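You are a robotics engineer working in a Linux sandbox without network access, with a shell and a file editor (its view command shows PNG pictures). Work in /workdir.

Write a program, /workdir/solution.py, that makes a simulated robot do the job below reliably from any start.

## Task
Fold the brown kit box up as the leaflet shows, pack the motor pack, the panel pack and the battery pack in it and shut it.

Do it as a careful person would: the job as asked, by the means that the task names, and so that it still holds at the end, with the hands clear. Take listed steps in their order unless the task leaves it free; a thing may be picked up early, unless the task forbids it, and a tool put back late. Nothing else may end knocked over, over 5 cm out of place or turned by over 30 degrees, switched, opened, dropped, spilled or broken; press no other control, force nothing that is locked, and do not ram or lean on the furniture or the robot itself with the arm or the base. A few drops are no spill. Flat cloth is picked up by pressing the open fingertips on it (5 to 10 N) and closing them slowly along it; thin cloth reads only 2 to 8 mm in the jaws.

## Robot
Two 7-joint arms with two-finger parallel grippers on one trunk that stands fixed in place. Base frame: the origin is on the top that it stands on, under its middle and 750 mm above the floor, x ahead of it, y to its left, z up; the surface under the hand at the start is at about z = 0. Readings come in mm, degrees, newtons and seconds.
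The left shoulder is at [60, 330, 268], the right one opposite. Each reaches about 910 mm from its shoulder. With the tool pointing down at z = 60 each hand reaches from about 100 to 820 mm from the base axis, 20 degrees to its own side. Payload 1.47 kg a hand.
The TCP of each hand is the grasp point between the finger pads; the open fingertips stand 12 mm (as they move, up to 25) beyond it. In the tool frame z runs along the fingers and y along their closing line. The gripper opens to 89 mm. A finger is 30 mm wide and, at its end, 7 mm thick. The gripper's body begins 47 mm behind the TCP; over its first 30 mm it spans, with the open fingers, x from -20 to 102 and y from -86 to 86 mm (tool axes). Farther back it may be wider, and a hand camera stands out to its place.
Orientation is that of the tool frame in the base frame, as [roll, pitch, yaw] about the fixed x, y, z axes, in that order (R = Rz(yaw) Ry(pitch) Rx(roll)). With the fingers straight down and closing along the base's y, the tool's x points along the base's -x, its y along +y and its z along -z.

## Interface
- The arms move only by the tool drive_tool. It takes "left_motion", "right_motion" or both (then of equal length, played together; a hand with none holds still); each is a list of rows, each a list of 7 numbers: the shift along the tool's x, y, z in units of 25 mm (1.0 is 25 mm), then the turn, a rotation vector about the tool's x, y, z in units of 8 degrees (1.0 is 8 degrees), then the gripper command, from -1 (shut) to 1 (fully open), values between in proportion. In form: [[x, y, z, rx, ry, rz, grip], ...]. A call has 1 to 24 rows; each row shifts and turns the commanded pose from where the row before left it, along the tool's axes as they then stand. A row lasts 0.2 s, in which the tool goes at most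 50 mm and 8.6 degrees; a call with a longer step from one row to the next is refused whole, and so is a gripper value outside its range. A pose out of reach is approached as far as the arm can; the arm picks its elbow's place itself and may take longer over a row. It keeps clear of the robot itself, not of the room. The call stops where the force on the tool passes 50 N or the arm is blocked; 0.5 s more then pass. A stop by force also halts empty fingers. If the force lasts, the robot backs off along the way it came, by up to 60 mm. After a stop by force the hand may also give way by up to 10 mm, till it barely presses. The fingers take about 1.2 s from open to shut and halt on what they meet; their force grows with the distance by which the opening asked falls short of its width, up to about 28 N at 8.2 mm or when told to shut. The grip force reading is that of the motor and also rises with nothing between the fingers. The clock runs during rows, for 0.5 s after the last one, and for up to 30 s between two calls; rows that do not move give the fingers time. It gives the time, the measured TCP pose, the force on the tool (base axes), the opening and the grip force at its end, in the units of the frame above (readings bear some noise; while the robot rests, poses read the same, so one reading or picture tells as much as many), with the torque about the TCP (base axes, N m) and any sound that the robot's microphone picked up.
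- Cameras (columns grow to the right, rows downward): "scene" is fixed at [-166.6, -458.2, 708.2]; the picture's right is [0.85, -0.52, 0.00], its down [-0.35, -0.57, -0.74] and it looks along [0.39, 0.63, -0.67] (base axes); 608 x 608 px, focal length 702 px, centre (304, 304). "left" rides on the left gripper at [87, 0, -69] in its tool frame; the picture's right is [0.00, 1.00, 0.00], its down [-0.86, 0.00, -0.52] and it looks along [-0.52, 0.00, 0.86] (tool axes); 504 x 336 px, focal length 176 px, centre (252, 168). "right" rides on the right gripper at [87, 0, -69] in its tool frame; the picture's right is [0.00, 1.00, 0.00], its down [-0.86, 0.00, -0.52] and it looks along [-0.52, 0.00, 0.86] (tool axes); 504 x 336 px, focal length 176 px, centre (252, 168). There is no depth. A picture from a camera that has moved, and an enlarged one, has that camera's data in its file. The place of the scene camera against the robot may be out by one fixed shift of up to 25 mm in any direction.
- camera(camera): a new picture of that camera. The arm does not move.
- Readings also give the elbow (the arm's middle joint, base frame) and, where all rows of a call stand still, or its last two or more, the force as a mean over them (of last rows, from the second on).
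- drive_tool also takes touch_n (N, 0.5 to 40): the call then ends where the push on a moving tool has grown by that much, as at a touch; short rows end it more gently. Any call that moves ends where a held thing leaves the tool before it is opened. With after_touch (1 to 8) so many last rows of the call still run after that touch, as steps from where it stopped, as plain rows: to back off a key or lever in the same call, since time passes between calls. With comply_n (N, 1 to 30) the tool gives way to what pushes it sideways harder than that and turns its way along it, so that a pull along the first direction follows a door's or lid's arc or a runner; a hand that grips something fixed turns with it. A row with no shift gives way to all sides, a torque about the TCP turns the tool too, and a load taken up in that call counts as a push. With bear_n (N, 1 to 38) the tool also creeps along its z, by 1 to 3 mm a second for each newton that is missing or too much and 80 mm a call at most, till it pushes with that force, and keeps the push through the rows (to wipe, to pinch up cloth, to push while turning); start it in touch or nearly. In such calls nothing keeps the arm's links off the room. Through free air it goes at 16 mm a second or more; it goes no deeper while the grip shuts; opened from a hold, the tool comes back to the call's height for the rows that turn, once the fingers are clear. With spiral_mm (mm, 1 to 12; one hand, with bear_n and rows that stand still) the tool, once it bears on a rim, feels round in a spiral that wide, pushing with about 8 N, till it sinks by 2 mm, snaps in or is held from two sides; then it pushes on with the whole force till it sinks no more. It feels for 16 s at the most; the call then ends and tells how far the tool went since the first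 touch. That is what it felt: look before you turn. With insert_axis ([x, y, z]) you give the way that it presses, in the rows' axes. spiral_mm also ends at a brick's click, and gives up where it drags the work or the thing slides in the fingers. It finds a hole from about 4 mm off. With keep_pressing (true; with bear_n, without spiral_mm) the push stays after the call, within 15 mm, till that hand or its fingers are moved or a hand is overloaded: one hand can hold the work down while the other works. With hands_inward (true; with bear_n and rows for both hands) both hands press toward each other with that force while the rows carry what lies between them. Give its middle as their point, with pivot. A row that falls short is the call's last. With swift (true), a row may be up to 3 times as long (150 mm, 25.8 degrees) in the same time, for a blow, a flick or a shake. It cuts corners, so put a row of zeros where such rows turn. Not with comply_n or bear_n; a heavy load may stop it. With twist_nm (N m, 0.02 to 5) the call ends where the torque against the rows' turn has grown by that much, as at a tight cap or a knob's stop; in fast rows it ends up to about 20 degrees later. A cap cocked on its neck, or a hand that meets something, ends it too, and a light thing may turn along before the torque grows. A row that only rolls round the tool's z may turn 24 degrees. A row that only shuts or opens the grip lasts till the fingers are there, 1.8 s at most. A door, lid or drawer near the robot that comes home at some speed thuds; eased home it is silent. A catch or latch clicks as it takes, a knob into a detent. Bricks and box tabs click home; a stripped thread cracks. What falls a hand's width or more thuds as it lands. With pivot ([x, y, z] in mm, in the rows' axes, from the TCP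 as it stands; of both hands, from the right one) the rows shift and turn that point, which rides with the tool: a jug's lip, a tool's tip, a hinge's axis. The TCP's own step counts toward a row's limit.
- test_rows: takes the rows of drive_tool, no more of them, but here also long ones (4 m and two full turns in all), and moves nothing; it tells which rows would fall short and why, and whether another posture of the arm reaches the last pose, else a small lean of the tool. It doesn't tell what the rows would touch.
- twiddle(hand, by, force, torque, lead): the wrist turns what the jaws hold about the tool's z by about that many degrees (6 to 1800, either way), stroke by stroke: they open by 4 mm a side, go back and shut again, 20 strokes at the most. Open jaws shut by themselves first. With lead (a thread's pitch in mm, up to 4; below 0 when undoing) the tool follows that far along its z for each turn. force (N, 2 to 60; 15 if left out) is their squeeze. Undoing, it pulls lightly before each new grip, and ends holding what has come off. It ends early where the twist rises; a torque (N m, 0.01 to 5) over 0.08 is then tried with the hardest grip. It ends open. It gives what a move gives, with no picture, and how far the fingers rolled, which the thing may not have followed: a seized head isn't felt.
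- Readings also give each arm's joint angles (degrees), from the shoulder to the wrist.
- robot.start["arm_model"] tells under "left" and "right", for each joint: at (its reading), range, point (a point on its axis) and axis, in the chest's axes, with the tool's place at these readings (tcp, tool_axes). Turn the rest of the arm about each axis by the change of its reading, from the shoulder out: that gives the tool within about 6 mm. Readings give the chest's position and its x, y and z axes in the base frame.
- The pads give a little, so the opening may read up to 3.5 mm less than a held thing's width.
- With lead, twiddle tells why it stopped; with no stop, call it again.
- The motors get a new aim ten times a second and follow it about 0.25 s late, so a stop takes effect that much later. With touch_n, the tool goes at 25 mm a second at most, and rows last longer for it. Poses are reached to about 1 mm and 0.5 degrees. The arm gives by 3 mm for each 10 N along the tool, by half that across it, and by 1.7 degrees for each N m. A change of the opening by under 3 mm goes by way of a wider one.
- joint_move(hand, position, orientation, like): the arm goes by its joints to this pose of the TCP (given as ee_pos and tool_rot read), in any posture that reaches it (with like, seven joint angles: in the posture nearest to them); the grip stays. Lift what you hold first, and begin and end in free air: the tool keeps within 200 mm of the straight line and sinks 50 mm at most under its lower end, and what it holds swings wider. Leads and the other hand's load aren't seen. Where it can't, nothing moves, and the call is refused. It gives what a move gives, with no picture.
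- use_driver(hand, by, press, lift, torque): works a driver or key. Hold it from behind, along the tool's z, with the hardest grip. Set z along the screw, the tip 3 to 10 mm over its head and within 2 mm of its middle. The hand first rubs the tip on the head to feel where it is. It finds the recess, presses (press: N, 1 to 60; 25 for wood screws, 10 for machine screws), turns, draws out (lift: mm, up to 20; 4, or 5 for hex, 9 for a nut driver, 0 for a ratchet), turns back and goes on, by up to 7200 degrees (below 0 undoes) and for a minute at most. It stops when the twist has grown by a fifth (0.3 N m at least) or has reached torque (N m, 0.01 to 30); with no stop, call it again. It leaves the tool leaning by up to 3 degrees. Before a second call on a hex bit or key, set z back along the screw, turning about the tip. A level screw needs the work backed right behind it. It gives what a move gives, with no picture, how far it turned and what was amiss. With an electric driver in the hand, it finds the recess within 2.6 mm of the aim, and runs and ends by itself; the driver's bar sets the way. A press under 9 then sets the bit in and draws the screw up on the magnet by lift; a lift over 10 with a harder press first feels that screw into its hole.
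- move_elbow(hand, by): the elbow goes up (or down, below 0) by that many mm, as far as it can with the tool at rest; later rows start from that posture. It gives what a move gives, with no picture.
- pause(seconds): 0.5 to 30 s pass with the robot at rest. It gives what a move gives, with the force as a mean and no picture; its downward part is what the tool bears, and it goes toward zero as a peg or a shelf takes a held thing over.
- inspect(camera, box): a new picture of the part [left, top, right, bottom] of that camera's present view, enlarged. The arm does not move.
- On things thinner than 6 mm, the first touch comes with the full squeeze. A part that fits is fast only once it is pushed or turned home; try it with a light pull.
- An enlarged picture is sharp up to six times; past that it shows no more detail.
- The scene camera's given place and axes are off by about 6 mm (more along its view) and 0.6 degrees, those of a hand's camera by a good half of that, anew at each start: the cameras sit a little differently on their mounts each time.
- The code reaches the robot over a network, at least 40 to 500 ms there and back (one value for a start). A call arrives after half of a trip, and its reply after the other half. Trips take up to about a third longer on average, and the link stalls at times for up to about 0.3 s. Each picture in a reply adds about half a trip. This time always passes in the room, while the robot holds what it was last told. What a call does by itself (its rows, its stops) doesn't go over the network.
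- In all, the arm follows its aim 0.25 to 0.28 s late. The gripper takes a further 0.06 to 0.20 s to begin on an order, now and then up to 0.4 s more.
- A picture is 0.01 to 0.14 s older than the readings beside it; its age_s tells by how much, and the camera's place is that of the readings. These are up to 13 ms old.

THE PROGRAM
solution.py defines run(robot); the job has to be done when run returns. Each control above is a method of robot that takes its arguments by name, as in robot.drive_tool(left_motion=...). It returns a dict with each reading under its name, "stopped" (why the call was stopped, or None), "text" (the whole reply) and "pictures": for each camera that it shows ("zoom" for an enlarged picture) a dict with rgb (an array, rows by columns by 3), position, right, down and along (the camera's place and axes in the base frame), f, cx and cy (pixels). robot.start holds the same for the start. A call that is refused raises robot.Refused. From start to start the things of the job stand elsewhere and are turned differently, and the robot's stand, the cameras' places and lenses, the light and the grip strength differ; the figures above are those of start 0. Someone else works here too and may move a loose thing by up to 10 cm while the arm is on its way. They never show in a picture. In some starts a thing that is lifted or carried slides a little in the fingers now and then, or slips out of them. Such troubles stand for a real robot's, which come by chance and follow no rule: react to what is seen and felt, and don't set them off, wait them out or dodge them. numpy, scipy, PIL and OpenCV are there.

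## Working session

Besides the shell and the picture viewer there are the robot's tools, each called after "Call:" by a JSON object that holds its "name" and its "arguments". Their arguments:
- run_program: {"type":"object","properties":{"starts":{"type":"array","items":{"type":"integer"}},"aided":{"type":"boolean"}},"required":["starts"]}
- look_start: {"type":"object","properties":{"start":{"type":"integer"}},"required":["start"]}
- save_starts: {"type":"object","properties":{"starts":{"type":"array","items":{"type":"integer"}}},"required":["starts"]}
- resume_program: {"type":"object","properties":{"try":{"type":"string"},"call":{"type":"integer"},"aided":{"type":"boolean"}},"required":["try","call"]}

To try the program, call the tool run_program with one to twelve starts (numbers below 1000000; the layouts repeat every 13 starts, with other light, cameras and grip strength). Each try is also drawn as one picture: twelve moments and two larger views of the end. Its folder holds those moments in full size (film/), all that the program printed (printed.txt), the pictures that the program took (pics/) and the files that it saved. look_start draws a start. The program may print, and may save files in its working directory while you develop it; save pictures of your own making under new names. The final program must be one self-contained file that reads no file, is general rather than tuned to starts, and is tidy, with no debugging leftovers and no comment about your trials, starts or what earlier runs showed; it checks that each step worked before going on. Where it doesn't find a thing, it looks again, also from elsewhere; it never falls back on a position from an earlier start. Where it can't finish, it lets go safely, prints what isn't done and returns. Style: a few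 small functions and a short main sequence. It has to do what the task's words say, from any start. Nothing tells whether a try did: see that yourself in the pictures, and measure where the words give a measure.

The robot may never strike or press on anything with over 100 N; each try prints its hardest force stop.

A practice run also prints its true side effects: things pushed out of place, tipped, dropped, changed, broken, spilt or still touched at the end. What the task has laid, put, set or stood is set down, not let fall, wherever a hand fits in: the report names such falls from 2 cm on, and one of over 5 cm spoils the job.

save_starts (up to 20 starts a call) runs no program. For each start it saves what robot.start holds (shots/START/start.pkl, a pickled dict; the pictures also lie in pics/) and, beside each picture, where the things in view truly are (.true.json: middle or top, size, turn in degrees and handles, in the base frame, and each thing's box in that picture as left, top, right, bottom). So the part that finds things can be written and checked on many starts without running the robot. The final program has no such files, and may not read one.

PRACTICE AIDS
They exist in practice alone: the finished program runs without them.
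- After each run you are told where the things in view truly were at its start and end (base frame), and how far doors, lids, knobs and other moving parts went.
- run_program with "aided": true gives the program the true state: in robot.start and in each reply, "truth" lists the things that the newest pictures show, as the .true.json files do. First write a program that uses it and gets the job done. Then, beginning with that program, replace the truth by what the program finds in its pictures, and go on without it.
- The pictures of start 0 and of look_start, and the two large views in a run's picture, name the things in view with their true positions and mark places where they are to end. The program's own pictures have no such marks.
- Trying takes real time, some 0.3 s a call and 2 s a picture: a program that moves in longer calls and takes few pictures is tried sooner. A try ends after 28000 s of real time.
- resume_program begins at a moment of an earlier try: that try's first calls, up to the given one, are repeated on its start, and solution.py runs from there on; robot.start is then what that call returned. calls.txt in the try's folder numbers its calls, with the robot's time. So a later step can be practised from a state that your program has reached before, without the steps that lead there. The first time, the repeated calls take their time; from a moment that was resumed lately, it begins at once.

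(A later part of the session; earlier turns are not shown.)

Call:
{"name": "run_program", "arguments": {"starts": [130,131,132,133,135,137,138,139,140,142], "aided": true}}

```text
start 130: the program ran to its end; ended at 1662 s after 883 calls; force stops 0; side effects: none; picture: runs/079_start130/film.png
truly, at the start (base frame, mm): brown kit box middle [163.0, 152.0, 2.0], turned 0.0 degrees; motor pack middle [318.0, -121.0, 22.0], turned 127.0 degrees; brown kit box inside top [163.0, 154.0, 3.0], turned 0.0 degrees; panel pack middle [252.0, -162.0, 17.0], turned 118.0 degrees; box leaflet middle [420.0, 187.0, 133.0], turned -88.0 degrees; brown kit box right side middle [284.0, 153.0, 2.0], turned to 0.0 degrees (shut 90.0, open 0.0); brown kit box right back ear middle [283.0, 248.0, 2.0], turned to 0.0 degrees (shut 90.0, open 0.0); brown kit box right front ear middle [284.0, 56.0, 2.0], turned to -0.0 degrees (shut 90.0, open 0.0); pack board middle [252.0, -162.0, 4.0], turned 122.0 degrees; brown kit box right lid wing middle [272.0, 342.0, 2.0], turned to 0.0 degrees (shut 90.0, open 0.0); brown kit box back wall middle [162.0, 248.0, 2.0], turned to -0.0 degrees (shut 90.0, open 0.0); brown kit box front wall middle [164.0, 57.0, 2.0], turned to -0.0 degrees (shut 90.0, open 0.0); brown kit box wall top middle [164.0, 29.0, 2.0], turned to -0.0 degrees (shut 90.0, open 0.0); brown kit box lid middle [162.0, 339.0, 2.0], turned to 0.0 degrees (shut 90.0, open 0.0); brown kit box inner wall middle [164.0, 2.0, 2.0], turned to 0.0 degrees (shut 90.0, open 0.0); brown kit box lid flap middle [161.0, 425.0, 2.0], turned to 0.0 degrees (shut 90.0, open 0.0)
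truly, at the end (base frame, mm): brown kit box lid middle [189.0, 65.0, 51.0], turned to 91.4 degrees (shut 90.0, open 0.0); brown kit box wall top middle [185.0, -11.0, 50.0], turned to 87.2 degrees (shut 90.0, open 0.0); brown kit box lid flap middle [185.0, -3.0, 33.0], turned to 88.0 degrees (shut 90.0, open 0.0); brown kit box back wall middle [192.0, 130.0, 26.0], turned to 87.3 degrees (shut 90.0, open 0.0); brown kit box left lid wing middle [98.0, 66.0, 33.0], turned to 94.4 degrees (shut 90.0, open 0.0); brown kit box inner wall middle [185.0, -7.0, 26.0], turned to 92.0 degrees (shut 90.0, open 0.0); brown kit box right lid wing middle [278.0, 56.0, 33.0], turned to 96.3 degrees (shut 90.0, open 0.0); brown kit box front wall middle [184.0, -14.0, 26.0], turned to 89.4 degrees (shut 90.0, open 0.0); brown kit box left side middle [92.0, 63.0, 26.0], turned to 89.1 degrees (shut 90.0, open 0.0); brown kit box right side middle [285.0, 52.0, 26.0], turned to 89.6 degrees (shut 90.0, open 0.0); box leaflet middle [420.0, 187.0, 133.0], turned -88.0 degrees; pack board middle [252.0, -163.0, 4.0], turned 122.0 degrees
truly, parts that move: brown kit box right side turns from 90 (shut) to 0 (open) degrees: 0 at the start, 0 to 146.8 on the way, 89.6 at the end; brown kit box right back ear turns from 90 (shut) to 0 (open) degrees: 0 at the start, -26.9 to 172 on the way, 89.4 at the end; brown kit box right front ear turns from 90 (shut) to 0 (open) degrees: -0 at the start, -26.9 to 149.6 on the way, 89.6 at the end; brown kit box right lid wing turns from 90 (shut) to 0 (open) degrees: 0 at the start, 0 to 172 on the way, 96.3 at the end; brown kit box back wall turns from 90 (shut) to 0 (open) degrees: -0 at the start, -0.2 to 90.7 on the way, 87.3 at the end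; brown kit box front wall turns from 90 (shut) to 0 (open) degrees: -0 at the start, -0.2 to 90.6 on the way, 89.4 at the end; brown kit box wall top turns from 90 (shut) to 0 (open) degrees: -0 at the start, -0 to 96.8 on the way, 87.2 at the end; brown kit box lid turns from 90 (shut) to 0 (open) degrees: 0 at the start, -0.7 to 91.4 on the way, 91.4 at the end
0
transfer: let fall on purpose
pack_box: the motor pack is not to be gripped
transfer: let fall on purpose
transfer: let fall on purpose

start 131: the program ran to its end; ended at 1190 s after 764 calls; force stops 0; side effects: none; picture: runs/079_start131/film.png
truly, at the start (base frame, mm): brown kit box middle [180.0, 150.0, 2.0], turned -16.0 degrees; motor pack middle [270.0, -349.0, 22.0], turned 22.0 degrees; brown kit box inside top [180.0, 152.0, 3.0], turned -16.0 degrees; panel pack middle [247.0, -274.0, 17.0], turned 13.0 degrees; battery pack middle [223.0, -200.0, 18.0], turned 25.0 degrees; box leaflet middle [515.0, -29.0, 133.0], turned -108.0 degrees; brown kit box right side middle [296.0, 117.0, 2.0], turned to 0.0 degrees (shut 90.0, open 0.0); brown kit box right front ear middle [268.0, 23.0, 2.0], turned to -0.0 degrees (shut 90.0, open 0.0); brown kit box right back ear middle [322.0, 208.0, 2.0], turned to 0.0 degrees (shut 90.0, open 0.0); pack board middle [247.0, -274.0, 4.0], turned 17.0 degrees; brown kit box right lid wing middle [339.0, 301.0, 2.0], turned to 0.0 degrees (shut 90.0, open 0.0); brown kit box front wall middle [153.0, 58.0, 2.0], turned to -0.0 degrees (shut 90.0, open 0.0); brown kit box wall top middle [145.0, 32.0, 2.0], turned to -0.0 degrees (shut 90.0, open 0.0); brown kit box back wall middle [207.0, 242.0, 2.0], turned to -0.0 degrees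 (shut 90.0, open 0.0); brown kit box inner wall middle [138.0, 6.0, 2.0], turned to 0.0 degrees (shut 90.0, open 0.0); brown kit box lid middle [232.0, 329.0, 2.0], turned to 0.0 degrees (shut 90.0, open 0.0)
truly, at the end (base frame, mm): brown kit box inside top [187.0, 55.0, 3.0], turned -3.0 degrees; brown kit box lid middle [187.0, 61.0, 50.0], turned to 92.2 degrees (shut 90.0, open 0.0); brown kit box wall top middle [184.0, -15.0, 50.0], turned to 87.4 degrees (shut 90.0, open 0.0); brown kit box lid flap middle [184.0, -6.0, 31.0], turned to 87.3 degrees (shut 90.0, open 0.0); brown kit box back wall middle [190.0, 126.0, 26.0], turned to 87.3 degrees (shut 90.0, open 0.0); brown kit box inner wall middle [184.0, -11.0, 26.0], turned to 91.8 degrees (shut 90.0, open 0.0); brown kit box right lid wing middle [278.0, 54.0, 32.0], turned to 94.5 degrees (shut 90.0, open 0.0); brown kit box left lid wing middle [96.0, 62.0, 32.0], turned to 93.0 degrees (shut 90.0, open 0.0); brown kit box front wall middle [184.0, -18.0, 26.0], turned to 89.4 degrees (shut 90.0, open 0.0); brown kit box right side middle [284.0, 49.0, 26.0], turned to 89.8 degrees (shut 90.0, open 0.0); brown kit box left side middle [90.0, 58.0, 26.0], turned to 89.1 degrees (shut 90.0, open 0.0); box leaflet middle [537.0, 65.0, 133.0], turned -105.0 degrees; pack board middle [247.0, -274.0, 4.0], turned 17.0 degrees
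truly, parts that move: brown kit box right side turns from 90 (shut) to 0 (open) degrees: 0 at the start, 0 to 147.3 on the way, 89.8 at the end; brown kit box right front ear turns from 90 (shut) to 0 (open) degrees: -0 at the start, -27.7 to 145.9 on the way, 89.6 at the end; brown kit box right back ear turns from 90 (shut) to 0 (open) degrees: 0 at the start, -27.6 to 172 on the way, 89.4 at the end; brown kit box right lid wing turns from 90 (shut) to 0 (open) degrees: 0 at the start, 0 to 172 on the way, 94.5 at the end; brown kit box front wall turns from 90 (shut) to 0 (open) degrees: -0 at the start, -0.2 to 90.6 on the way, 89.4 at the end; brown kit box wall top turns from 90 (shut) to 0 (open) degrees: -0 at the start, -0 to 96.5 on the way, 87.4 at the end; brown kit box back wall turns from 90 (shut) to 0 (open) degrees: -0 at the start, -0.3 to 90.7 on the way, 87.3 at the end; brown kit box inner wall turns from 90 (shut) to 0 (open) degrees: 0 at the start, 0 to 108.9 on the way, 91.8 at the end
1
near_side: the card gives way
transfer: let fall on purpose
transfer: let fall on purpose
transfer: stopped in row 10 (right hand): the held thing left the tool; the commanded pose is now the measured one
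transfer: let fall on purpose

start 132: the program ran to its end; ended at 2250 s after 1424 calls; force stops 0; side effects: none; picture: runs/079_start132/film.png
truly, at the start (base frame, mm): brown kit box middle [164.0, -140.0, 2.0], turned -11.0 degrees; motor pack middle [84.0, -575.0, 22.0], turned -52.0 degrees; brown kit box inside top [164.0, -139.0, 3.0], turned -11.0 degrees; panel pack middle [150.0, -532.0, 17.0], turned -61.0 degrees; battery pack middle [215.0, -489.0, 18.0], turned -49.0 degrees; box leaflet middle [462.0, -190.0, 133.0], turned -106.0 degrees; brown kit box right back ear middle [301.0, -71.0, 2.0], turned to 0.0 degrees (shut 90.0, open 0.0); brown kit box right lid wing middle [309.0, 23.0, 2.0], turned to 0.0 degrees (shut 90.0, open 0.0); brown kit box right side middle [282.0, -164.0, 2.0], turned to 0.0 degrees (shut 90.0, open 0.0); brown kit box back wall middle [183.0, -47.0, 2.0], turned to -0.0 degrees (shut 90.0, open 0.0); brown kit box lid middle [201.0, 42.0, 2.0], turned to 0.0 degrees (shut 90.0, open 0.0); pack board middle [150.0, -532.0, 4.0], turned -57.0 degrees; brown kit box right front ear middle [262.0, -260.0, 2.0], turned to -0.0 degrees (shut 90.0, open 0.0); brown kit box lid flap middle [218.0, 126.0, 2.0], turned to 0.0 degrees (shut 90.0, open 0.0); yellow t-shirt middle [101.0, -1023.0, 36.0]
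truly, at the end (base frame, mm): brown kit box inside top [191.0, 60.0, 3.0], turned -4.0 degrees; brown kit box lid middle [192.0, 66.0, 51.0], turned to 91.3 degrees (shut 90.0, open 0.0); brown kit box wall top middle [186.0, -10.0, 51.0], turned to 74.6 degrees (shut 90.0, open 0.0); brown kit box lid flap middle [187.0, -2.0, 33.0], turned to 88.2 degrees (shut 90.0, open 0.0); brown kit box back wall middle [196.0, 131.0, 26.0], turned to 87.5 degrees (shut 90.0, open 0.0); brown kit box inner wall middle [187.0, -6.0, 28.0], turned to 104.3 degrees (shut 90.0, open 0.0); brown kit box left lid wing middle [101.0, 69.0, 33.0], turned to 93.4 degrees (shut 90.0, open 0.0); brown kit box right lid wing middle [282.0, 56.0, 33.0], turned to 94.6 degrees (shut 90.0, open 0.0); brown kit box front wall middle [186.0, -13.0, 26.0], turned to 89.6 degrees (shut 90.0, open 0.0); brown kit box left side middle [95.0, 65.0, 26.0], turned to 89.4 degrees (shut 90.0, open 0.0); brown kit box right side middle [288.0, 52.0, 26.0], turned to 89.4 degrees (shut 90.0, open 0.0); box leaflet middle [462.0, -190.0, 133.0], turned -106.0 degrees
truly, parts that move: brown kit box right back ear turns from 90 (shut) to 0 (open) degrees: 0 at the start, -26.8 to 172 on the way, 91.5 at the end; brown kit box right lid wing turns from 90 (shut) to 0 (open) degrees: 0 at the start, 0 to 172 on the way, 94.6 at the end; brown kit box right side turns from 90 (shut) to 0 (open) degrees: 0 at the start, 0 to 147 on the way, 89.4 at the end; brown kit box back wall turns from 90 (shut) to 0 (open) degrees: -0 at the start, -0.8 to 90.6 on the way, 87.5 at the end; brown kit box lid turns from 90 (shut) to 0 (open) degrees: 0 at the start, -1.8 to 91.3 on the way, 91.3 at the end; brown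 kit box right front ear turns from 90 (shut) to 0 (open) degrees: -0 at the start, -26.8 to 145.1 on the way, 89.6 at the end; brown kit box lid flap turns from 90 (shut) to 0 (open) degrees: 0 at the start, 0 to 114.7 on the way, 88.2 at the end; brown kit box inner wall turns from 90 (shut) to 0 (open) degrees: 0 at the start, 0 to 123.8 on the way, 104.3 at the end
2
transfer: let fall on purpose
pack_box: the motor pack is not to be gripped
pack_box: the motor pack is not to be gripped
pack_box: the motor pack is not to be gripped
transfer: let fall on purpose
transfer: let fall on purpose

start 133: the program ran to its end; ended at 1131 s after 641 calls; force stops 0; side effects: none; picture: runs/079_start133/film.png
truly, at the start (base frame, mm): brown kit box middle [174.0, 145.0, 2.0], turned -12.0 degrees; motor pack middle [197.0, -169.0, 22.0], turned -63.0 degrees; brown kit box inside top [175.0, 147.0, 3.0], turned -12.0 degrees; panel pack middle [270.0, -140.0, 17.0], turned -72.0 degrees; battery pack middle [342.0, -111.0, 18.0], turned -60.0 degrees; box leaflet middle [473.0, 210.0, 133.0], turned -81.0 degrees; pack board middle [270.0, -140.0, 4.0], turned -68.0 degrees; brown kit box right back ear middle [312.0, 213.0, 2.0], turned to 0.0 degrees (shut 90.0, open 0.0); brown kit box right side middle [292.0, 120.0, 2.0], turned to 0.0 degrees (shut 90.0, open 0.0); brown kit box right front ear middle [272.0, 25.0, 2.0], turned to -0.0 degrees (shut 90.0, open 0.0); brown kit box right lid wing middle [321.0, 307.0, 2.0], turned to 0.0 degrees (shut 90.0, open 0.0); brown kit box back wall middle [194.0, 239.0, 2.0], turned to -0.0 degrees (shut 90.0, open 0.0); brown kit box lid middle [213.0, 327.0, 2.0], turned to 0.0 degrees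 (shut 90.0, open 0.0); brown kit box inner wall middle [143.0, -2.0, 2.0], turned to 0.0 degrees (shut 90.0, open 0.0); brown kit box wall top middle [148.0, 25.0, 2.0], turned to -0.0 degrees (shut 90.0, open 0.0); brown kit box front wall middle [154.0, 51.0, 2.0], turned to -0.0 degrees (shut 90.0, open 0.0)
truly, at the end (base frame, mm): brown kit box middle [185.0, 52.0, 2.0], turned -3.0 degrees; brown kit box lid middle [185.0, 59.0, 51.0], turned to 91.2 degrees (shut 90.0, open 0.0); brown kit box wall top middle [182.0, -17.0, 50.0], turned to 89.3 degrees (shut 90.0, open 0.0); brown kit box lid flap middle [182.0, -9.0, 33.0], turned to 88.3 degrees (shut 90.0, open 0.0); brown kit box back wall middle [188.0, 124.0, 26.0], turned to 87.6 degrees (shut 90.0, open 0.0); brown kit box left lid wing middle [95.0, 59.0, 33.0], turned to 94.3 degrees (shut 90.0, open 0.0); brown kit box right lid wing middle [276.0, 51.0, 33.0], turned to 92.8 degrees (shut 90.0, open 0.0); brown kit box inner wall middle [182.0, -13.0, 26.0], turned to 89.9 degrees (shut 90.0, open 0.0); brown kit box front wall middle [182.0, -20.0, 26.0], turned to 89.4 degrees (shut 90.0, open 0.0); brown kit box left side middle [88.0, 56.0, 26.0], turned to 89.1 degrees (shut 90.0, open 0.0); brown kit box right side middle [281.0, 47.0, 26.0], turned to 89.8 degrees (shut 90.0, open 0.0); pack board middle [270.0, -140.0, 4.0], turned -68.0 degrees; box leaflet middle [473.0, 210.0, 133.0], turned -81.0 degrees
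truly, parts that move: brown kit box right back ear turns from 90 (shut) to 0 (open) degrees: 0 at the start, -29 to 172 on the way, 92.1 at the end; brown kit box right side turns from 90 (shut) to 0 (open) degrees: 0 at the start, 0 to 147.9 on the way, 89.8 at the end; brown kit box right front ear turns from 90 (shut) to 0 (open) degrees: -0 at the start, -29 to 146.3 on the way, 89.6 at the end; brown kit box right lid wing turns from 90 (shut) to 0 (open) degrees: 0 at the start, 0 to 172 on the way, 92.8 at the end; brown kit box back wall turns from 90 (shut) to 0 (open) degrees: -0 at the start, -2.2 to 90.7 on the way, 87.6 at the end; brown kit box lid turns from 90 (shut) to 0 (open) degrees: 0 at the start, -1 to 91.2 on the way, 91.2 at the end; brown kit box inner wall turns from 90 (shut) to 0 (open) degrees: 0 at the start, 0 to 109 on the way, 89.9 at the end; brown kit box wall top turns from 90 (shut) to 0 (open) degrees: -0 at the start, -0 to 96.5 on the way, 89.3 at the end
3
transfer: let fall on purpose
transfer: let fall on purpose
transfer: let fall on purpose

start 135: the program ran to its end; ended at 916 s after 575 calls; force stops 0; side effects: motor pack was dropped, not set down; motor pack was let fall 6 cm into its place; picture: runs/079_start135/film.png
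truly, at the start (base frame, mm): brown kit box middle [175.0, 171.0, 2.0], turned -4.0 degrees; brown kit box inside top [175.0, 172.0, 3.0], turned -4.0 degrees; panel pack middle [118.0, -193.0, 17.0], turned 80.0 degrees; battery pack middle [40.0, -186.0, 18.0], turned 92.0 degrees; box leaflet middle [442.0, 124.0, 133.0], turned -88.0 degrees; brown kit box right side middle [295.0, 162.0, 2.0], turned to 0.0 degrees (shut 90.0, open 0.0); brown kit box right back ear middle [302.0, 257.0, 2.0], turned to 0.0 degrees (shut 90.0, open 0.0); brown kit box right front ear middle [288.0, 64.0, 2.0], turned to -0.0 degrees (shut 90.0, open 0.0); brown kit box right lid wing middle [299.0, 351.0, 2.0], turned to 0.0 degrees (shut 90.0, open 0.0); brown kit box back wall middle [182.0, 266.0, 2.0], turned to -0.0 degrees (shut 90.0, open 0.0); brown kit box front wall middle [168.0, 75.0, 2.0], turned to -0.0 degrees (shut 90.0, open 0.0); brown kit box lid middle [189.0, 356.0, 2.0], turned to 0.0 degrees (shut 90.0, open 0.0); brown kit box wall top middle [166.0, 48.0, 2.0], turned to -0.0 degrees (shut 90.0, open 0.0); brown kit box inner wall middle [164.0, 21.0, 2.0], turned to 0.0 degrees (shut 90.0, open 0.0); pack board middle [118.0, -193.0, 4.0], turned 84.0 degrees; brown kit box lid flap middle [195.0, 442.0, 2.0], turned to 0.0 degrees (shut 90.0, open 0.0)
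truly, at the end (base frame, mm): brown kit box middle [185.0, 57.0, 2.0], turned -2.0 degrees; motor pack middle [144.0, 35.0, 17.0], turned 178.0 degrees; brown kit box inside top [185.0, 58.0, 3.0], turned -2.0 degrees; panel pack middle [220.0, 40.0, 12.0], turned -2.0 degrees; battery pack middle [40.0, -186.0, 18.0], turned 92.0 degrees; brown kit box wall top middle [183.0, -12.0, 50.0], turned to 88.0 degrees (shut 90.0, open 0.0); brown kit box inner wall middle [183.0, -8.0, 26.0], turned to 91.2 degrees (shut 90.0, open 0.0); brown kit box lid middle [190.0, 219.0, 72.0], turned to -0.0 degrees (shut 90.0, open 0.0); brown kit box front wall middle [183.0, -15.0, 26.0], turned to 89.4 degrees (shut 90.0, open 0.0); brown kit box right lid wing middle [281.0, 207.0, 88.0], turned to 92.0 degrees (shut 90.0, open 0.0); brown kit box left lid wing middle [99.0, 213.0, 88.0], turned to 93.4 degrees (shut 90.0, open 0.0); brown kit box right back ear middle [257.0, 121.0, 26.0], turned to 93.1 degrees (shut 90.0, open 0.0); brown kit box left back ear middle [117.0, 125.0, 26.0], turned to 94.2 degrees (shut 90.0, open 0.0); brown kit box right side middle [282.0, 54.0, 26.0], turned to 89.8 degrees (shut 90.0, open 0.0); brown kit box lid flap middle [192.0, 271.0, 132.0], turned to 50.8 degrees (shut 90.0, open 0.0); brown kit box left side middle [88.0, 60.0, 26.0], turned to 89.1 degrees (shut 90.0, open 0.0)
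truly, parts that move: brown kit box right side turns from 90 (shut) to 0 (open) degrees: 0 at the start, 0 to 146 on the way, 89.8 at the end; brown kit box right back ear turns from 90 (shut) to 0 (open) degrees: 0 at the start, -24.2 to 172 on the way, 93.1 at the end; brown kit box right front ear turns from 90 (shut) to 0 (open) degrees: -0 at the start, -24.2 to 146 on the way, 89.6 at the end; brown kit box right lid wing turns from 90 (shut) to 0 (open) degrees: 0 at the start, 0 to 172 on the way, 92 at the end; brown kit box back wall turns from 90 (shut) to 0 (open) degrees: -0 at the start, -0.2 to 89.8 on the way, 37.9 at the end; brown kit box front wall turns from 90 (shut) to 0 (open) degrees: -0 at the start, -0.2 to 90.6 on the way, 89.4 at the end; brown kit box lid turns from 90 (shut) to 0 (open) degrees: 0 at the start, -0.2 to 7 on the way, -0 at the end; brown kit box wall top turns from 90 (shut) to 0 (open) degrees: -0 at the start, -0 to 96.5 on the way, 88 at the end
5
transfer: let fall on purpose
transfer: let fall on purpose
pack_box: a pose was out of reach
pack_box: a pose was out of reach
pack_box: a pose was out of reach
pack_box: a pose was out of reach
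Stopped: pack_box did not work. Not done: pack box, shut lid

start 137: the program ran to its end; ended at 1334 s after 731 calls; force stops 0; side effects: cell pack was dropped, not set down; battery pack was let fall 7 cm into its place; picture: runs/079_start137/film.png
truly, at the start (base frame, mm): brown kit box middle [70.0, -152.0, 2.0], turned -177.0 degrees; motor pack middle [216.0, 192.0, 22.0], turned 105.0 degrees; brown kit box inside top [70.0, -153.0, 3.0], turned -177.0 degrees; panel pack middle [139.0, 178.0, 17.0], turned 96.0 degrees; battery pack middle [62.0, 164.0, 18.0], turned 108.0 degrees; brown kit box left front ear middle [185.0, -47.0, 2.0], turned to -0.0 degrees (shut 90.0, open 0.0); brown kit box left side middle [191.0, -145.0, 2.0], turned to 0.0 degrees (shut 90.0, open 0.0); pack board middle [139.0, 178.0, 4.0], turned 100.0 degrees
truly, at the end (base frame, mm): brown kit box middle [187.0, -56.0, 2.0], turned -176.0 degrees; brown kit box inside top [187.0, -58.0, 3.0], turned -176.0 degrees; brown kit box lid middle [187.0, -63.0, 49.0], turned to 93.2 degrees (shut 90.0, open 0.0); brown kit box wall top middle [182.0, 12.0, 50.0], turned to 87.5 degrees (shut 90.0, open 0.0); brown kit box back wall middle [192.0, -129.0, 26.0], turned to 87.4 degrees (shut 90.0, open 0.0); brown kit box lid flap middle [182.0, 4.0, 28.0], turned to 86.4 degrees (shut 90.0, open 0.0); brown kit box inner wall middle [182.0, 8.0, 26.0], turned to 91.7 degrees (shut 90.0, open 0.0); brown kit box left lid wing middle [277.0, -54.0, 31.0], turned to 95.5 degrees (shut 90.0, open 0.0); brown kit box front wall middle [181.0, 15.0, 26.0], turned to 89.4 degrees (shut 90.0, open 0.0); brown kit box right side middle [90.0, -63.0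, 26.0], turned to 89.5 degrees (shut 90.0, open 0.0); brown kit box left side middle [283.0, -49.0, 26.0], turned to 89.6 degrees (shut 90.0, open 0.0); pack board middle [139.0, 178.0, 4.0], turned 100.0 degrees; box leaflet middle [-221.0, -153.0, 133.0], turned 98.0 degrees
truly, parts that move: brown kit box left front ear turns from 90 (shut) to 0 (open) degrees: -0 at the start, -24.2 to 148.4 on the way, 89.6 at the end; brown kit box left side turns from 90 (shut) to 0 (open) degrees: 0 at the start, 0 to 145.9 on the way, 89.6 at the end; brown kit box left lid wing turns from 90 (shut) to 0 (open) degrees: 0 at the start, 0 to 172 on the way, 95.5 at the end; brown kit box left back ear turns from 90 (shut) to 0 (open) degrees: 0 at the start, -24.2 to 172 on the way, 89.4 at the end; brown kit box lid turns from 90 (shut) to 0 (open) degrees: 0 at the start, -1 to 93.2 on the way, 93.2 at the end; brown kit box lid flap turns from 90 (shut) to 0 (open) degrees: 0 at the start, 0 to 113.4 on the way, 86.4 at the end; brown kit box back wall turns from 90 (shut) to 0 (open) degrees: -0 at the start, -0.2 to 90.6 on the way, 87.4 at the end; brown kit box front wall turns from 90 (shut) to 0 (open) degrees: -0 at the start, -0.1 to 90.6 on the way, 89.4 at the end
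7
transfer: let fall on purpose
transfer: let fall on purpose
transfer: let fall on purpose
transfer: there is no room to set a pack aside
transfer: there is no room to set a pack aside
pack_box: the battery pack is not to be gripped

start 138: the program ran to its end; ended at 1299 s after 757 calls; force stops 0; side effects: none; picture: runs/079_start138/film.png
truly, at the start (base frame, mm): brown kit box middle [151.0, -144.0, 2.0], turned -176.0 degrees; motor pack middle [200.0, 269.0, 22.0], turned -178.0 degrees; brown kit box inside top [151.0, -146.0, 3.0], turned -176.0 degrees; panel pack middle [195.0, 191.0, 17.0], turned 173.0 degrees; battery pack middle [191.0, 114.0, 18.0], turned -175.0 degrees; brown kit box left side middle [271.0, -137.0, 2.0], turned to 0.0 degrees (shut 90.0, open 0.0); brown kit box left back ear middle [277.0, -232.0, 2.0], turned to 0.0 degrees (shut 90.0, open 0.0); brown kit box left front ear middle [265.0, -40.0, 2.0], turned to -0.0 degrees (shut 90.0, open 0.0); brown kit box left lid wing middle [273.0, -326.0, 2.0], turned to 0.0 degrees (shut 90.0, open 0.0); brown kit box back wall middle [157.0, -240.0, 2.0], turned to -0.0 degrees (shut 90.0, open 0.0); pack board middle [195.0, 191.0, 4.0], turned 177.0 degrees; brown kit box front wall middle [145.0, -49.0, 2.0], turned to -0.0 degrees (shut 90.0, open 0.0); brown kit box wall top middle [143.0, -21.0, 2.0], turned to -0.0 degrees (shut 90.0, open 0.0); brown kit box lid middle [162.0, -330.0, 2.0], turned to 0.0 degrees (shut 90.0, open 0.0); brown kit box inner wall middle [142.0, 5.0, 2.0], turned to 0.0 degrees (shut 90.0, open 0.0); brown kit box lid flap middle [168.0, -416.0, 2.0], turned to 0.0 degrees (shut 90.0, open 0.0)
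truly, at the end (base frame, mm): brown kit box middle [187.0, -56.0, 2.0], turned -177.0 degrees; brown kit box lid middle [187.0, -62.0, 51.0], turned to 91.2 degrees (shut 90.0, open 0.0); brown kit box wall top middle [182.0, 13.0, 50.0], turned to 86.9 degrees (shut 90.0, open 0.0); brown kit box lid flap middle [183.0, 5.0, 32.0], turned to 88.3 degrees (shut 90.0, open 0.0); brown kit box back wall middle [191.0, -128.0, 26.0], turned to 87.7 degrees (shut 90.0, open 0.0); brown kit box inner wall middle [183.0, 9.0, 26.0], turned to 92.3 degrees (shut 90.0, open 0.0); brown kit box left lid wing middle [277.0, -54.0, 33.0], turned to 95.3 degrees (shut 90.0, open 0.0); brown kit box front wall middle [182.0, 16.0, 26.0], turned to 89.4 degrees (shut 90.0, open 0.0); brown kit box right side middle [90.0, -61.0, 26.0], turned to 89.1 degrees (shut 90.0, open 0.0); brown kit box left side middle [283.0, -50.0, 26.0], turned to 89.9 degrees (shut 90.0, open 0.0); pack board middle [195.0, 191.0, 4.0], turned 177.0 degrees; box leaflet middle [-204.0, -48.0, 133.0], turned 102.0 degrees
truly, parts that move: brown kit box left side turns from 90 (shut) to 0 (open) degrees: 0 at the start, 0 to 146.1 on the way, 89.9 at the end; brown kit box left back ear turns from 90 (shut) to 0 (open) degrees: 0 at the start, -24 to 172 on the way, 93.2 at the end; brown kit box left front ear turns from 90 (shut) to 0 (open) degrees: -0 at the start, -24 to 146.2 on the way, 89.6 at the end; brown kit box left lid wing turns from 90 (shut) to 0 (open) degrees: 0 at the start, 0 to 172 on the way, 95.3 at the end; brown kit box back wall turns from 90 (shut) to 0 (open) degrees: -0 at the start, -0.2 to 90.7 on the way, 87.7 at the end; brown kit box front wall turns from 90 (shut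) to 0 (open) degrees: -0 at the start, -0.2 to 90.6 on the way, 89.4 at the end; brown kit box wall top turns from 90 (shut) to 0 (open) degrees: -0 at the start, -0 to 96.8 on the way, 86.9 at the end; brown kit box lid turns from 90 (shut) to 0 (open) degrees: 0 at the start, -0.7 to 91.2 on the way, 91.2 at the end
8
transfer: the jaws missed the pack
transfer: let fall on purpose
transfer: let fall on purpose
transfer: let fall on purpose

start 139: the program ran to its end; ended at 1180 s after 709 calls; force stops 0; side effects: none; picture: runs/079_start139/film.png
truly, at the start (base frame, mm): brown kit box middle [195.0, -161.0, 2.0], turned 161.0 degrees; motor pack middle [211.0, 194.0, 22.0], turned 94.0 degrees; brown kit box inside top [195.0, -163.0, 3.0], turned 161.0 degrees; panel pack middle [133.0, 195.0, 17.0], turned 85.0 degrees; battery pack middle [55.0, 197.0, 18.0], turned 97.0 degrees; brown kit box left front ear middle [341.0, -107.0, 2.0], turned to -0.0 degrees (shut 90.0, open 0.0); brown kit box left side middle [310.0, -200.0, 2.0], turned to 0.0 degrees (shut 90.0, open 0.0); brown kit box wall top middle [234.0, -44.0, 2.0], turned to -0.0 degrees (shut 90.0, open 0.0); brown kit box front wall middle [226.0, -70.0, 2.0], turned to -0.0 degrees (shut 90.0, open 0.0); brown kit box inner wall middle [243.0, -19.0, 2.0], turned to 0.0 degrees (shut 90.0, open 0.0); brown kit box left back ear middle [279.0, -290.0, 2.0], turned to 0.0 degrees (shut 90.0, open 0.0); pack board middle [133.0, 195.0, 4.0], turned 89.0 degrees; brown kit box back wall middle [165.0, -252.0, 2.0], turned to -0.0 degrees (shut 90.0, open 0.0); brown kit box right front ear middle [112.0, -31.0, 2.0], turned to -0.0 degrees (shut 90.0, open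 0.0)
truly, at the end (base frame, mm): brown kit box lid middle [187.0, -64.0, 51.0], turned to 90.4 degrees (shut 90.0, open 0.0); brown kit box wall top middle [180.0, 11.0, 50.0], turned to 86.5 degrees (shut 90.0, open 0.0); brown kit box lid flap middle [181.0, 3.0, 32.0], turned to 89.4 degrees (shut 90.0, open 0.0); brown kit box back wall middle [193.0, -129.0, 26.0], turned to 88.6 degrees (shut 90.0, open 0.0); brown kit box inner wall middle [181.0, 7.0, 26.0], turned to 92.6 degrees (shut 90.0, open 0.0); brown kit box left lid wing middle [278.0, -52.0, 33.0], turned to 92.8 degrees (shut 90.0, open 0.0); brown kit box front wall middle [180.0, 14.0, 26.0], turned to 89.4 degrees (shut 90.0, open 0.0); brown kit box right side middle [90.0, -66.0, 26.0], turned to 89.1 degrees (shut 90.0, open 0.0); brown kit box left side middle [283.0, -49.0, 26.0], turned to 89.6 degrees (shut 90.0, open 0.0); pack board middle [133.0, 195.0, 4.0], turned 89.0 degrees; box leaflet middle [-167.0, -68.0, 133.0], turned 92.0 degrees
truly, parts that move: brown kit box left front ear turns from 90 (shut) to 0 (open) degrees: -0 at the start, -21.1 to 147.8 on the way, 89.6 at the end; brown kit box left side turns from 90 (shut) to 0 (open) degrees: 0 at the start, 0 to 144.9 on the way, 89.6 at the end; brown kit box wall top turns from 90 (shut) to 0 (open) degrees: -0 at the start, -0 to 96.4 on the way, 86.5 at the end; brown kit box front wall turns from 90 (shut) to 0 (open) degrees: -0 at the start, -0.2 to 90.6 on the way, 89.4 at the end; brown kit box inner wall turns from 90 (shut) to 0 (open) degrees: 0 at the start, 0 to 109 on the way, 92.6 at the end; brown kit box left back ear turns from 90 (shut) to 0 (open) degrees: 0 at the start, -21.1 to 172 on the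 way, 92 at the end; brown kit box back wall turns from 90 (shut) to 0 (open) degrees: -0 at the start, -0.5 to 90.6 on the way, 88.6 at the end; brown kit box right front ear turns from 90 (shut) to 0 (open) degrees: -0 at the start, -29.6 to 148.2 on the way, 89.6 at the end
9
transfer: let fall on purpose
transfer: let fall on purpose
transfer: stopped in row 8 (left hand): the held thing left the tool; the commanded pose is now the measured one
transfer: stopped in row 2 (left hand): the held thing left the tool; the commanded pose is now the measured one

start 140: the program ran to its end; ended at 1117 s after 756 calls; force stops 0; side effects: none; picture: runs/079_start140/film.png
truly, at the start (base frame, mm): brown kit box middle [73.0, -180.0, 2.0], turned -172.0 degrees; motor pack middle [155.0, 72.0, 22.0], turned -1.0 degrees; brown kit box inside top [73.0, -182.0, 3.0], turned -172.0 degrees; panel pack middle [163.0, 150.0, 17.0], turned -10.0 degrees; battery pack middle [171.0, 228.0, 18.0], turned 2.0 degrees; brown kit box left back ear middle [206.0, -257.0, 2.0], turned to 0.0 degrees (shut 90.0, open 0.0); brown kit box left lid wing middle [209.0, -352.0, 2.0], turned to 0.0 degrees (shut 90.0, open 0.0); brown kit box left side middle [192.0, -163.0, 2.0], turned to 0.0 degrees (shut 90.0, open 0.0); pack board middle [163.0, 150.0, 4.0], turned -6.0 degrees; brown kit box left front ear middle [178.0, -66.0, 2.0], turned to -0.0 degrees (shut 90.0, open 0.0); brown kit box back wall middle [87.0, -275.0, 2.0], turned to -0.0 degrees (shut 90.0, open 0.0); brown kit box lid middle [100.0, -365.0, 2.0], turned to 0.0 degrees (shut 90.0, open 0.0); brown kit box lid flap middle [112.0, -450.0, 2.0], turned to 0.0 degrees (shut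 90.0, open 0.0)
truly, at the end (base frame, mm): brown kit box middle [187.0, -59.0, 2.0], turned -179.0 degrees; motor pack middle [269.0, 103.0, 14.0], turned -4.0 degrees; brown kit box inside top [187.0, -61.0, 3.0], turned -179.0 degrees; panel pack middle [164.0, 151.0, 17.0], turned -10.0 degrees; battery pack middle [172.0, 229.0, 18.0], turned 2.0 degrees; brown kit box wall top middle [186.0, 10.0, 50.0], turned to 81.9 degrees (shut 90.0, open 0.0); brown kit box inner wall middle [186.0, 6.0, 27.0], turned to 97.2 degrees (shut 90.0, open 0.0); brown kit box front wall middle [185.0, 13.0, 26.0], turned to 89.5 degrees (shut 90.0, open 0.0); brown kit box left back ear middle [257.0, -124.0, 26.0], turned to 93.7 degrees (shut 90.0, open 0.0); brown kit box left side middle [283.0, -58.0, 26.0], turned to 89.8 degrees (shut 90.0, open 0.0); brown kit box right back ear middle [118.0, -126.0, 26.0], turned to 95.5 degrees (shut 90.0, open 0.0); brown kit box right side middle [90.0, -60.0, 26.0], turned to 89.7 degrees (shut 90.0, open 0.0); brown kit box back wall middle [188.0, -155.0, 2.0], turned to -0.0 degrees (shut 90.0, open 0.0); brown kit box lid middle [189.0, -245.0, 2.0], turned to 0.0 degrees (shut 90.0, open 0.0); brown kit box left lid wing middle [300.0, -246.0, 2.0], turned to 0.0 degrees (shut 90.0, open 0.0); pack board middle [164.0, 151.0, 4.0], turned -6.0 degrees
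truly, parts that move: brown kit box left back ear turns from 90 (shut) to 0 (open) degrees: 0 at the start, -25.3 to 172 on the way, 93.7 at the end; brown kit box left lid wing turns from 90 (shut) to 0 (open) degrees: 0 at the start, 0 to 0 on the way, 0 at the end; brown kit box left side turns from 90 (shut) to 0 (open) degrees: 0 at the start, 0 to 146.4 on the way, 89.8 at the end; brown kit box left front ear turns from 90 (shut) to 0 (open) degrees: -0 at the start, -25.4 to 145.9 on the way, 89.6 at the end; brown kit box back wall turns from 90 (shut) to 0 (open) degrees: -0 at the start, -0.7 to 0.2 on the way, -0 at the end; brown kit box lid turns from 90 (shut) to 0 (open) degrees: 0 at the start, -0.1 to 0.2 on the way, 0 at the end; brown kit box lid flap turns from 90 (shut) to 0 (open) degrees: 0 at the start, 0 to 0 on the way, -0 at the end; brown kit box front wall turns from 90 (shut) to 0 (open) degrees: -0 at the start, -0.2 to 90.6 on the way, 89.5 at the end
10
transfer: there is no room to set a pack aside
transfer: there is no room to set a pack aside
transfer: there is no room to set a pack aside
transfer: there is no room to set a pack aside
transfer: there is no room to set a pack aside
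transfer: there is no room to set a pack aside
transfer: there is no room to set a pack aside
clear_the_way: the motor pack is not to be gripped
transfer: there is no room to set a pack aside
transfer: there is no room to set a pack aside
transfer: there is no room to set a pack aside
transfer: there is no room to set a pack aside
transfer: there is no room to set a pack aside
transfer: there is no room to set a pack aside
transfer: there is no room to set a pack aside
clear_the_way: the motor pack is not to be gripped
transfer: there is no room to set a pack aside
transfer: there is no room to set a pack aside
transfer: there is no room to set a pack aside
transfer: there is no room to set a pack aside
transfer: there is no room to set a pack aside
transfer: there is no room to set a pack aside
transfer: there is no room to set a pack aside
clear_the_way: the motor pack is not to be gripped
transfer: there is no room to set a pack aside
transfer: there is no room to set a pack aside
transfer: there is no room to set a pack aside
transfer: there is no room to set a pack aside
transfer: there is no room to set a pack aside
transfer: there is no room to set a pack aside
transfer: there is no room to set a pack aside
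clear_the_way: the motor pack is not to be gripped
Stopped: clear_the_way did not work. Not done: clear the way, near wing, far wing, fold flap, back wall, pack box, shut lid

start 142: the program ran to its end; ended at 1348 s after 700 calls; force stops 0; side effects: panel pack was dropped, not set down; panel pack was let fall 6 cm into its place; picture: runs/079_start142/film.png
truly, at the start (base frame, mm): brown kit box middle [99.0, -163.0, 2.0], turned 20.0 degrees; motor pack middle [378.0, -578.0, 22.0], turned 66.0 degrees; brown kit box inside top [99.0, -161.0, 3.0], turned 20.0 degrees; panel pack middle [310.0, -540.0, 17.0], turned 57.0 degrees; battery pack middle [242.0, -502.0, 18.0], turned 69.0 degrees; box leaflet middle [438.0, -115.0, 133.0], turned -75.0 degrees; brown kit box right side middle [212.0, -121.0, 2.0], turned to 0.0 degrees (shut 90.0, open 0.0); brown kit box right back ear middle [179.0, -32.0, 2.0], turned to 0.0 degrees (shut 90.0, open 0.0); brown kit box right front ear middle [246.0, -213.0, 2.0], turned to -0.0 degrees (shut 90.0, open 0.0); brown kit box right lid wing middle [137.0, 53.0, 2.0], turned to 0.0 degrees (shut 90.0, open 0.0); yellow t-shirt middle [101.0, -1023.0, 36.0]; brown kit box back wall middle [66.0, -73.0, 2.0], turned to -0.0 degrees (shut 90.0, open 0.0)
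truly, at the end (base frame, mm): brown kit box middle [192.0, 65.0, 2.0], turned -6.0 degrees; brown kit box inside top [192.0, 67.0, 3.0], turned -6.0 degrees; brown kit box lid middle [193.0, 72.0, 50.0], turned to 91.5 degrees (shut 90.0, open 0.0); brown kit box wall top middle [185.0, -3.0, 50.0], turned to 87.3 degrees (shut 90.0, open 0.0); brown kit box inner wall middle [186.0, 1.0, 26.0], turned to 91.8 degrees (shut 90.0, open 0.0); brown kit box left lid wing middle [102.0, 78.0, 32.0], turned to 95.3 degrees (shut 90.0, open 0.0); brown kit box back wall middle [199.0, 138.0, 26.0], turned to 88.0 degrees (shut 90.0, open 0.0); brown kit box front wall middle [185.0, -6.0, 26.0], turned to 89.4 degrees (shut 90.0, open 0.0); brown kit box right lid wing middle [281.0, 60.0, 32.0], turned to 98.7 degrees (shut 90.0, open 0.0); brown kit box left side middle [96.0, 75.0, 26.0], turned to 89.2 degrees (shut 90.0, open 0.0); brown kit box right side middle [288.0, 56.0, 26.0], turned to 89.5 degrees (shut 90.0, open 0.0); box leaflet middle [440.0, -114.0, 133.0], turned -76.0 degrees
truly, parts that move: brown kit box right side turns from 90 (shut) to 0 (open) degrees: 0 at the start, 0 to 145.1 on the way, 89.5 at the end; brown kit box right back ear turns from 90 (shut) to 0 (open) degrees: 0 at the start, -22.5 to 172 on the way, 95 at the end; brown kit box right front ear turns from 90 (shut) to 0 (open) degrees: -0 at the start, -22.6 to 144.3 on the way, 89.6 at the end; brown kit box right lid wing turns from 90 (shut) to 0 (open) degrees: 0 at the start, 0 to 172 on the way, 98.7 at the end; brown kit box back wall turns from 90 (shut) to 0 (open) degrees: -0 at the start, -0.3 to 90.7 on the way, 88 at the end; brown kit box inner wall turns from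 90 (shut) to 0 (open) degrees: -0 at the start, -0 to 108.9 on the way, 91.8 at the end; brown kit box wall top turns from 90 (shut) to 0 (open) degrees: -0 at the start, -0 to 96.9 on the way, 87.3 at the end; brown kit box front wall turns from 90 (shut) to 0 (open) degrees: -0 at the start, -0.2 to 90.6 on the way, 89.4 at the end
12
transfer: let fall on purpose
transfer: let fall on purpose
transfer: let fall on purpose
```

```bash
cd /workdir; cat dev/v.sh dev/c.sh; for s in 135 142; do echo "#### $s"; awk '/==== back_wall/{f=1} f' runs/079_start$s/log.txt | grep -E 'DROP| spare |TROUBLE|AMISS|^nudge |^down|^landed|short|AGAIN|====' | sed 's/ e\[[^]]*\]//g; s/  */ /g' | cut -c1-170 | head -40; done
```

```text
#!/bin/bash
# v.sh run from nlines
cd /workdir; echo "## $1"; sed -n "/${2:-VARIANT}/,\$p" runs/$1/log.txt | sed 's/j\[[^]]*\]//g; s/ [0-9]*s / /; s/\.[0-9]*//g; s/  */ /g; s/\[ /[/g; s/ \]/]/g; s/ o0//g; s/ e\[0 0 0\]//g' | grep -v "^behind\|^bring" | head -${3:-22} | cut -c1-170
#!/bin/bash
sed 's/j\[[^]]*\]//g; s/ [0-9]*s / /; s/  */ /g; s/\[ /[/g; s/ \]/]/g; s/ o0//g; s/\. / /g; s/\.\]/]/g' | cut -c1-${1:-150}
#### 135
==== back_wall done, calls 383
motor pack spare 26 way 0 off 0.0 misses 0
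DROP [-24. -35.6 109. ]
TROUBLE transfer let fall on purpose
motor pack spare 26 way 90 off 0.0 misses 0
down 704s F[ 134.6 -261.2 33.3] F[1 0 1] o61 box[ 0 -1 2] 0
motor pack spare 26 way 0 off 0.0 misses 0
down 732s F[-39.6 -23. 39.6] F[ 0 -1 1] o39 box[1 0 2] 0
panel pack spare 26 way 0 off 0.0 misses 0
DROP [ 38.3 -60.2 107.3]
TROUBLE transfer let fall on purpose
panel pack spare 18 way 0 off 0.0 misses 0
down 802s F[ 136.3 -261.5 26.5] F[0 0 0] o51 box[ 1 -1 2] 0
panel pack spare 26 way 0 off 0.0 misses 0
down 829s F[ 36. -15.6 32.2] F[ 0 -1 1] o51 box[1 0 2] 0
 ! 519 right hand out of reach, approached as far as the arm can: row 7 (row 7: the arm would meet the robot's body; short by 13.0 mm and 5.0 degrees)
TROUBLE pack_box a pose was out of reach
AGAIN pack_box
 ! 534 right hand out of reach, approached as far as the arm can: row 7 (row 7: the arm would meet the robot's body; short by 14.0 mm and 5.0 degrees)
TROUBLE pack_box a pose was out of reach
AGAIN pack_box
 ! 549 right hand out of reach, approached as far as the arm can: row 7 (row 7: the arm would meet the robot's body; short by 14.0 mm and 5.0 degrees)
TROUBLE pack_box a pose was out of reach
AGAIN pack_box
 ! 564 right hand out of reach, approached as far as the arm can: row 7 (row 7: the arm would meet the robot's body; short by 15.0 mm and 5.0 degrees)
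TROUBLE pack_box a pose was out of reach
AGAIN pack_box
#### 142
==== back_wall done, calls 410
motor pack spare 26 way 0 off 0.0 misses 0
DROP [-15.6 -37.9 118.1]
TROUBLE transfer let fall on purpose
motor pack spare 26 way 90 off 0.0 misses 0
down 910s F[ 120.3 -282.8 35.9] F[ 0 -1 1] o61 box[-2 1 2] -0
motor pack spare 26 way 0 off 0.0 misses 0
down 943s F[-44.2 -25.1 40.9] F[0 0 1] o39 box[-2 1 2] -0
panel pack spare 26 way 0 off 0.0 misses 0
DROP [ 15.7 -33.1 105.6]
TROUBLE transfer let fall on purpose
panel pack spare 0 way 0 off 0.0 misses 0
nudge [-3.3 24.8 0. ] 1.5000000000000004
panel pack spare 0 way 0 off 0.0 misses 0
nudge [ 6.7 13.4 0. ] 2.5
panel pack spare 18 way 0 off 0.0 misses 0
down 1107s F[ 123.5 -289.9 27. ] F[0 1 2] o51 box[-2 1 2] 0
panel pack spare 26 way 0 off 0.0 misses 0
down 1140s F[ 35.3 -10.8 32.1] F[ 0 -1 0] o51 box[-2 -1 2] 0
battery pack spare 26 way 0 off 0.0 misses 0
DROP [-45.1 20.5 110.8]
TROUBLE transfer let fall on purpose
battery pack spare 12 way 90 off 12.0 misses 0
down 1236s F[ 118.8 -286.6 25. ] F[0 1 1] o56 box[-2 1 2] 0
battery pack spare 26 way 0 off 0.0 misses 0
down 1270s F[-40. 27.5 32.9] F[ 1 -1 1] o33 box[-2 0 2] 0
==== pack_box done, calls 671
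==== shut_lid done, calls 700
```

```bash
cd /workdir; for s in 130 132; do echo "#### $s"; awk '/==== back_wall/{f=1} f' runs/079_start$s/log.txt | grep -E -B1 ' spare |^nudged' | grep -vE '^--|^   !' | sed 's/ e\[[^]]*\]//g; s/  */ /g; s/| pan.*//; s/| bat.*//; s/ pack spare//; s/way 0 off 0.0 misses 0//' | dev/c.sh 110 | head -44 | paste - - - - | cut -c1-330; done
```

```text
#### 130
 packs | mot [136 -172 8] y-51 h28 s0.97 err[-1 0 0] 0 	motor 26 	 packs | mot [-47 -43 3] y-7 h40 s0.90 err[-2 0 0] 0 tilt90 	motor 0 
on top F[-48.2 -42 67.3] F[0 0 1] box[1 -1 2] 0	nudged F[-33.6 -44.3 67] F[-4 0 8] box[4 0 2] 0	 packs | mot [-46 -44 3] y-6 h40 s0.90 err[-1 0 0] 1 tilt90 	motor 0 
on top F[-47.2 -44.7 67.1] F[0 0 2] box[1 -1 2] 0	nudged F[-32.3 -45.3 66.7] F[-1 0 6] box[4 0 2] 0	 packs | mot [-46 -44 3] y-5 h40 s0.90 err[-1 0 0] 1 tilt90 	motor 0 
on top F[-47.5 -43.1 67.4] F[-1 0 2] box[0 -1 2] 0	nudged F[-31.7 -45.3 67] F[-2 -1 7] box[6 0 2] 0	 packs | mot [-46 -43 3] y-5 h40 s0.90 err[-1 0 0] 1 tilt90 	motor 0 
on top F[-47.1 -44.3 67.3] F[0 -1 2] box[1 0 2] 0	nudged F[-32.6 -45.3 67.2] F[-2 -2 7] box[3 1 2] 0	 packs | mot [-45 -44 3] y-6 h40 s0.91 err[-1 0 0] 0 tilt90 	motor 0 
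on top F[-45.7 -43.4 67.4] F[-1 -1 2] box[0 -1 2] -0	nudged F[-31.7 -45.1 67.1] F[-3 -2 7] box[3 0 2] 1	 packs | mot [-44 -44 3] y-5 h40 s0.90 err[-1 0 0] 1 tilt90 	motor 0 
on top F[-44.3 -43.6 67.3] F[1 -1 0] box[1 0 2] 1	nudged F[-29.5 -44.4 67] F[-3 0 7] box[4 1 2] 1	 packs | mot [-44 -43 3] y-6 h40 s0.91 err[-1 0 0] 1 tilt90 	motor 0 
on top F[-42.9 -42.5 67.3] F[0 0 1] box[1 -1 2] 0	nudged F[-27.5 -43.6 67] F[-2 0 6] box[6 0 2] 0	 packs | mot [-45 -43 3] y-7 h40 s0.90 err[-1 0 0] 0 tilt90 	motor 0 
on top F[-44.9 -42.6 67.5] F[1 -1 0] box[1 0 2] 0	nudged F[-29.9 -43.5 67.2] F[-2 -1 5] box[5 0 2] 0	 packs | mot [-44 -43 3] y-7 h40 s0.90 err[-2 0 0] 0 tilt90 	motor 0 
on top F[-43.7 -44.3 67.4] F[-1 -1 2] box[1 -1 2] 0	nudged F[-29.3 -45 67.2] F[-3 0 6] box[6 1 2] 0	 packs | mot [-42 -44 3] y-6 h40 s0.90 err[-1 -1 0] 1 tilt90 	motor 12 way 90 off 12.0 misses 0
 packs | mot [116 -356 0] y89 h40 s0.89 err[-1 -1 0] 0 tilt90 	motor 26 	 packs 	panel 26 
#### 132
 packs | mot [-77 -635 8] y-50 h28 s0.93 err[0 -1 0] 0 	motor 26 	 packs | mot [-58 -46 3] y0 h40 s0.90 err[-1 0 0] 0 tilt90	motor 0 
on top F[-57.3 -45.4 67.2] F[0 -1 1] box[0 0 2] 0	nudged F[-32.3 -46 67.3] F[-2 -1 5] box[8 3 2] 0	 packs | mot [-58 -46 3] y0 h40 s0.91 err[-1 -1 0] 0 tilt90	motor 0 
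on top F[-58.1 -46.4 67.2] F[0 -1 2] box[0 1 2] 0	nudged F[-33.2 -46.3 67.3] F[-2 0 7] box[5 2 2] 0	 packs | mot [-55 -46 3] y-0 h40 s0.90 err[-1 -1 0] 0 tilt90	motor 0 
on top F[-55.7 -45.3 67.1] F[-1 0 2] box[0 0 2] -0	nudged F[-30.8 -45.7 67.4] F[-2 1 3] box[8 2 2] 1	 packs | mot [-55 -46 3] y-1 h40 s0.90 err[-2 -1 0] 0 tilt90	motor 0 
on top F[-56.1 -44.1 67.3] F[0 -1 0] box[0 0 2] 0	nudged F[-31.3 -45.2 67.1] F[-2 0 7] box[6 2 2] 0	 packs | mot [-54 -45 3] y-1 h40 s0.90 err[-1 -1 0] 1 tilt90	motor 0 
on top F[-53.8 -46 67.2] F[0 0 0] box[0 0 2] 0	nudged F[-28.9 -46.4 67.1] F[-2 -1 7] box[6 3 2] 0	 packs | mot [-54 -45 3] y-1 h40 s0.90 err[-2 -1 0] 0 tilt90	motor 0 
on top F[-55.7 -44.6 67.4] F[0 1 0] box[0 1 2] -0	nudged F[-30.4 -45.5 67.4] F[-3 0 3] bw=36 box[10 3 2] -0	 packs | mot [-53 -44 3] y-2 h40 s0.90 err[-1 0 0] 0 tilt90	motor 0 
on top F[-53.6 -44.8 67.3] F[0 0 1] box[0 1 2] -1	nudged F[-27.9 -45.4 67.1] F[-1 -1 5] box[8 2 2] 0	 packs | mot [-52 -45 3] y-1 h40 s0.90 err[-2 -1 0] 1 tilt90	motor 0 
on top F[-53.2 -43.7 67.3] F[0 0 0] box[0 1 2] 0	nudged F[-28.7 -44.5 67.2] F[-3 -1 5] box[9 2 2] 0	 packs | mot [-50 -44 3] y-2 h40 s0.91 err[-2 -1 0] 0 tilt90	motor 0 
on top F[-50.7 -43.4 67.3] F[0 0 1] box[0 0 2] -0	nudged F[-35.6 -44.3 66.9] F[-1 -2 8] box[5 1 2] -0	 packs | mot [-50 -44 3] y-1 h40 s0.90 err[-2 0 0] 1 tilt90	motor 0 
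on top F[-48.7 -45.2 67.3] F[-1 0 2] box[0 1 2] 0	nudged F[-34 -45 67.4] F[-3 0 6] box[4 2 2] 0	 packs | mot [-49 -44 3] y-2 h40 s0.90 err[-2 0 0] 0 tilt90	motor 0 
```

```bash
cd /workdir; for s in 132 140; do echo "#### $s"; grep -E 'wt=|iw=' runs/079_start$s/log.txt | sed 's/ e\[[^]]*\]//g' | dev/c.sh 190 | grep -v ' see ' | awk '/^roll/{f=1} f' | grep -v '^state' | head -24; grep -c click runs/079_start$s/log.txt; done
```

```text
#### 132
roll N[56 -60 39.1] F[-6 5 23] o29 F[-71.8 -69 66.5] F[3 5 19] o65 ffe=89 fs=86 iw=110 wt=48 box[0 0 2] -0
deep N[55.5 -66.9 33] F[2 0 -1] o14 F[-73.1 -69.2 69.4] F[-2 -2 2] o63 iw=124 box[-1 -1 5] -0 t2
squeezed N[55.5 -67.9 35.2] F[3 -2 -2] o9 F[-73 -68.2 70.3] F[-2 1 4] o63 wt=58 box[-1 0 7] -0 t2
loose N[55.3 -68.1 35.5] F[1 -1 2] o12 F[-72.2 -69.3 68.1] F[0 0 0] o63 wt=51 box[-1 -2 2] -0
lean F[-69.7 -65 61.5] F[0 -10 29] o66 fs=89 iw=98 wt=82 box[0 1 2] -0
locked iw=95 box[0 1 2] 1
1
#### 140
roll N[54.9 -60 30.5] F[-3 -2 0] o28 F[-72 -70.9 66.1] F[2 4 17] o64 ffe=90 fs=87 iw=104 wt=52 box[-1 -1 2] 1
deep N[54.5 -67.9 32.5] F[2 0 -1] o13 F[-73 -71.2 70] F[-1 0 0] o63 iw=123 box[-2 -2 5] -0 t1
squeezed N[54.7 -68.1 33.7] F[2 -2 -2] o10 F[-73.5 -70.7 69.3] F[-3 0 2] o63 wt=58 box[-1 0 6] 1 t2
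lean F[-70.1 -66.9 61] F[-1 -4 27] o67 iw=100 nbe=-23 wt=81 box[0 1 2] 1
locked iw=97 nbe=-16 box[2 -4 2] 2
1
```

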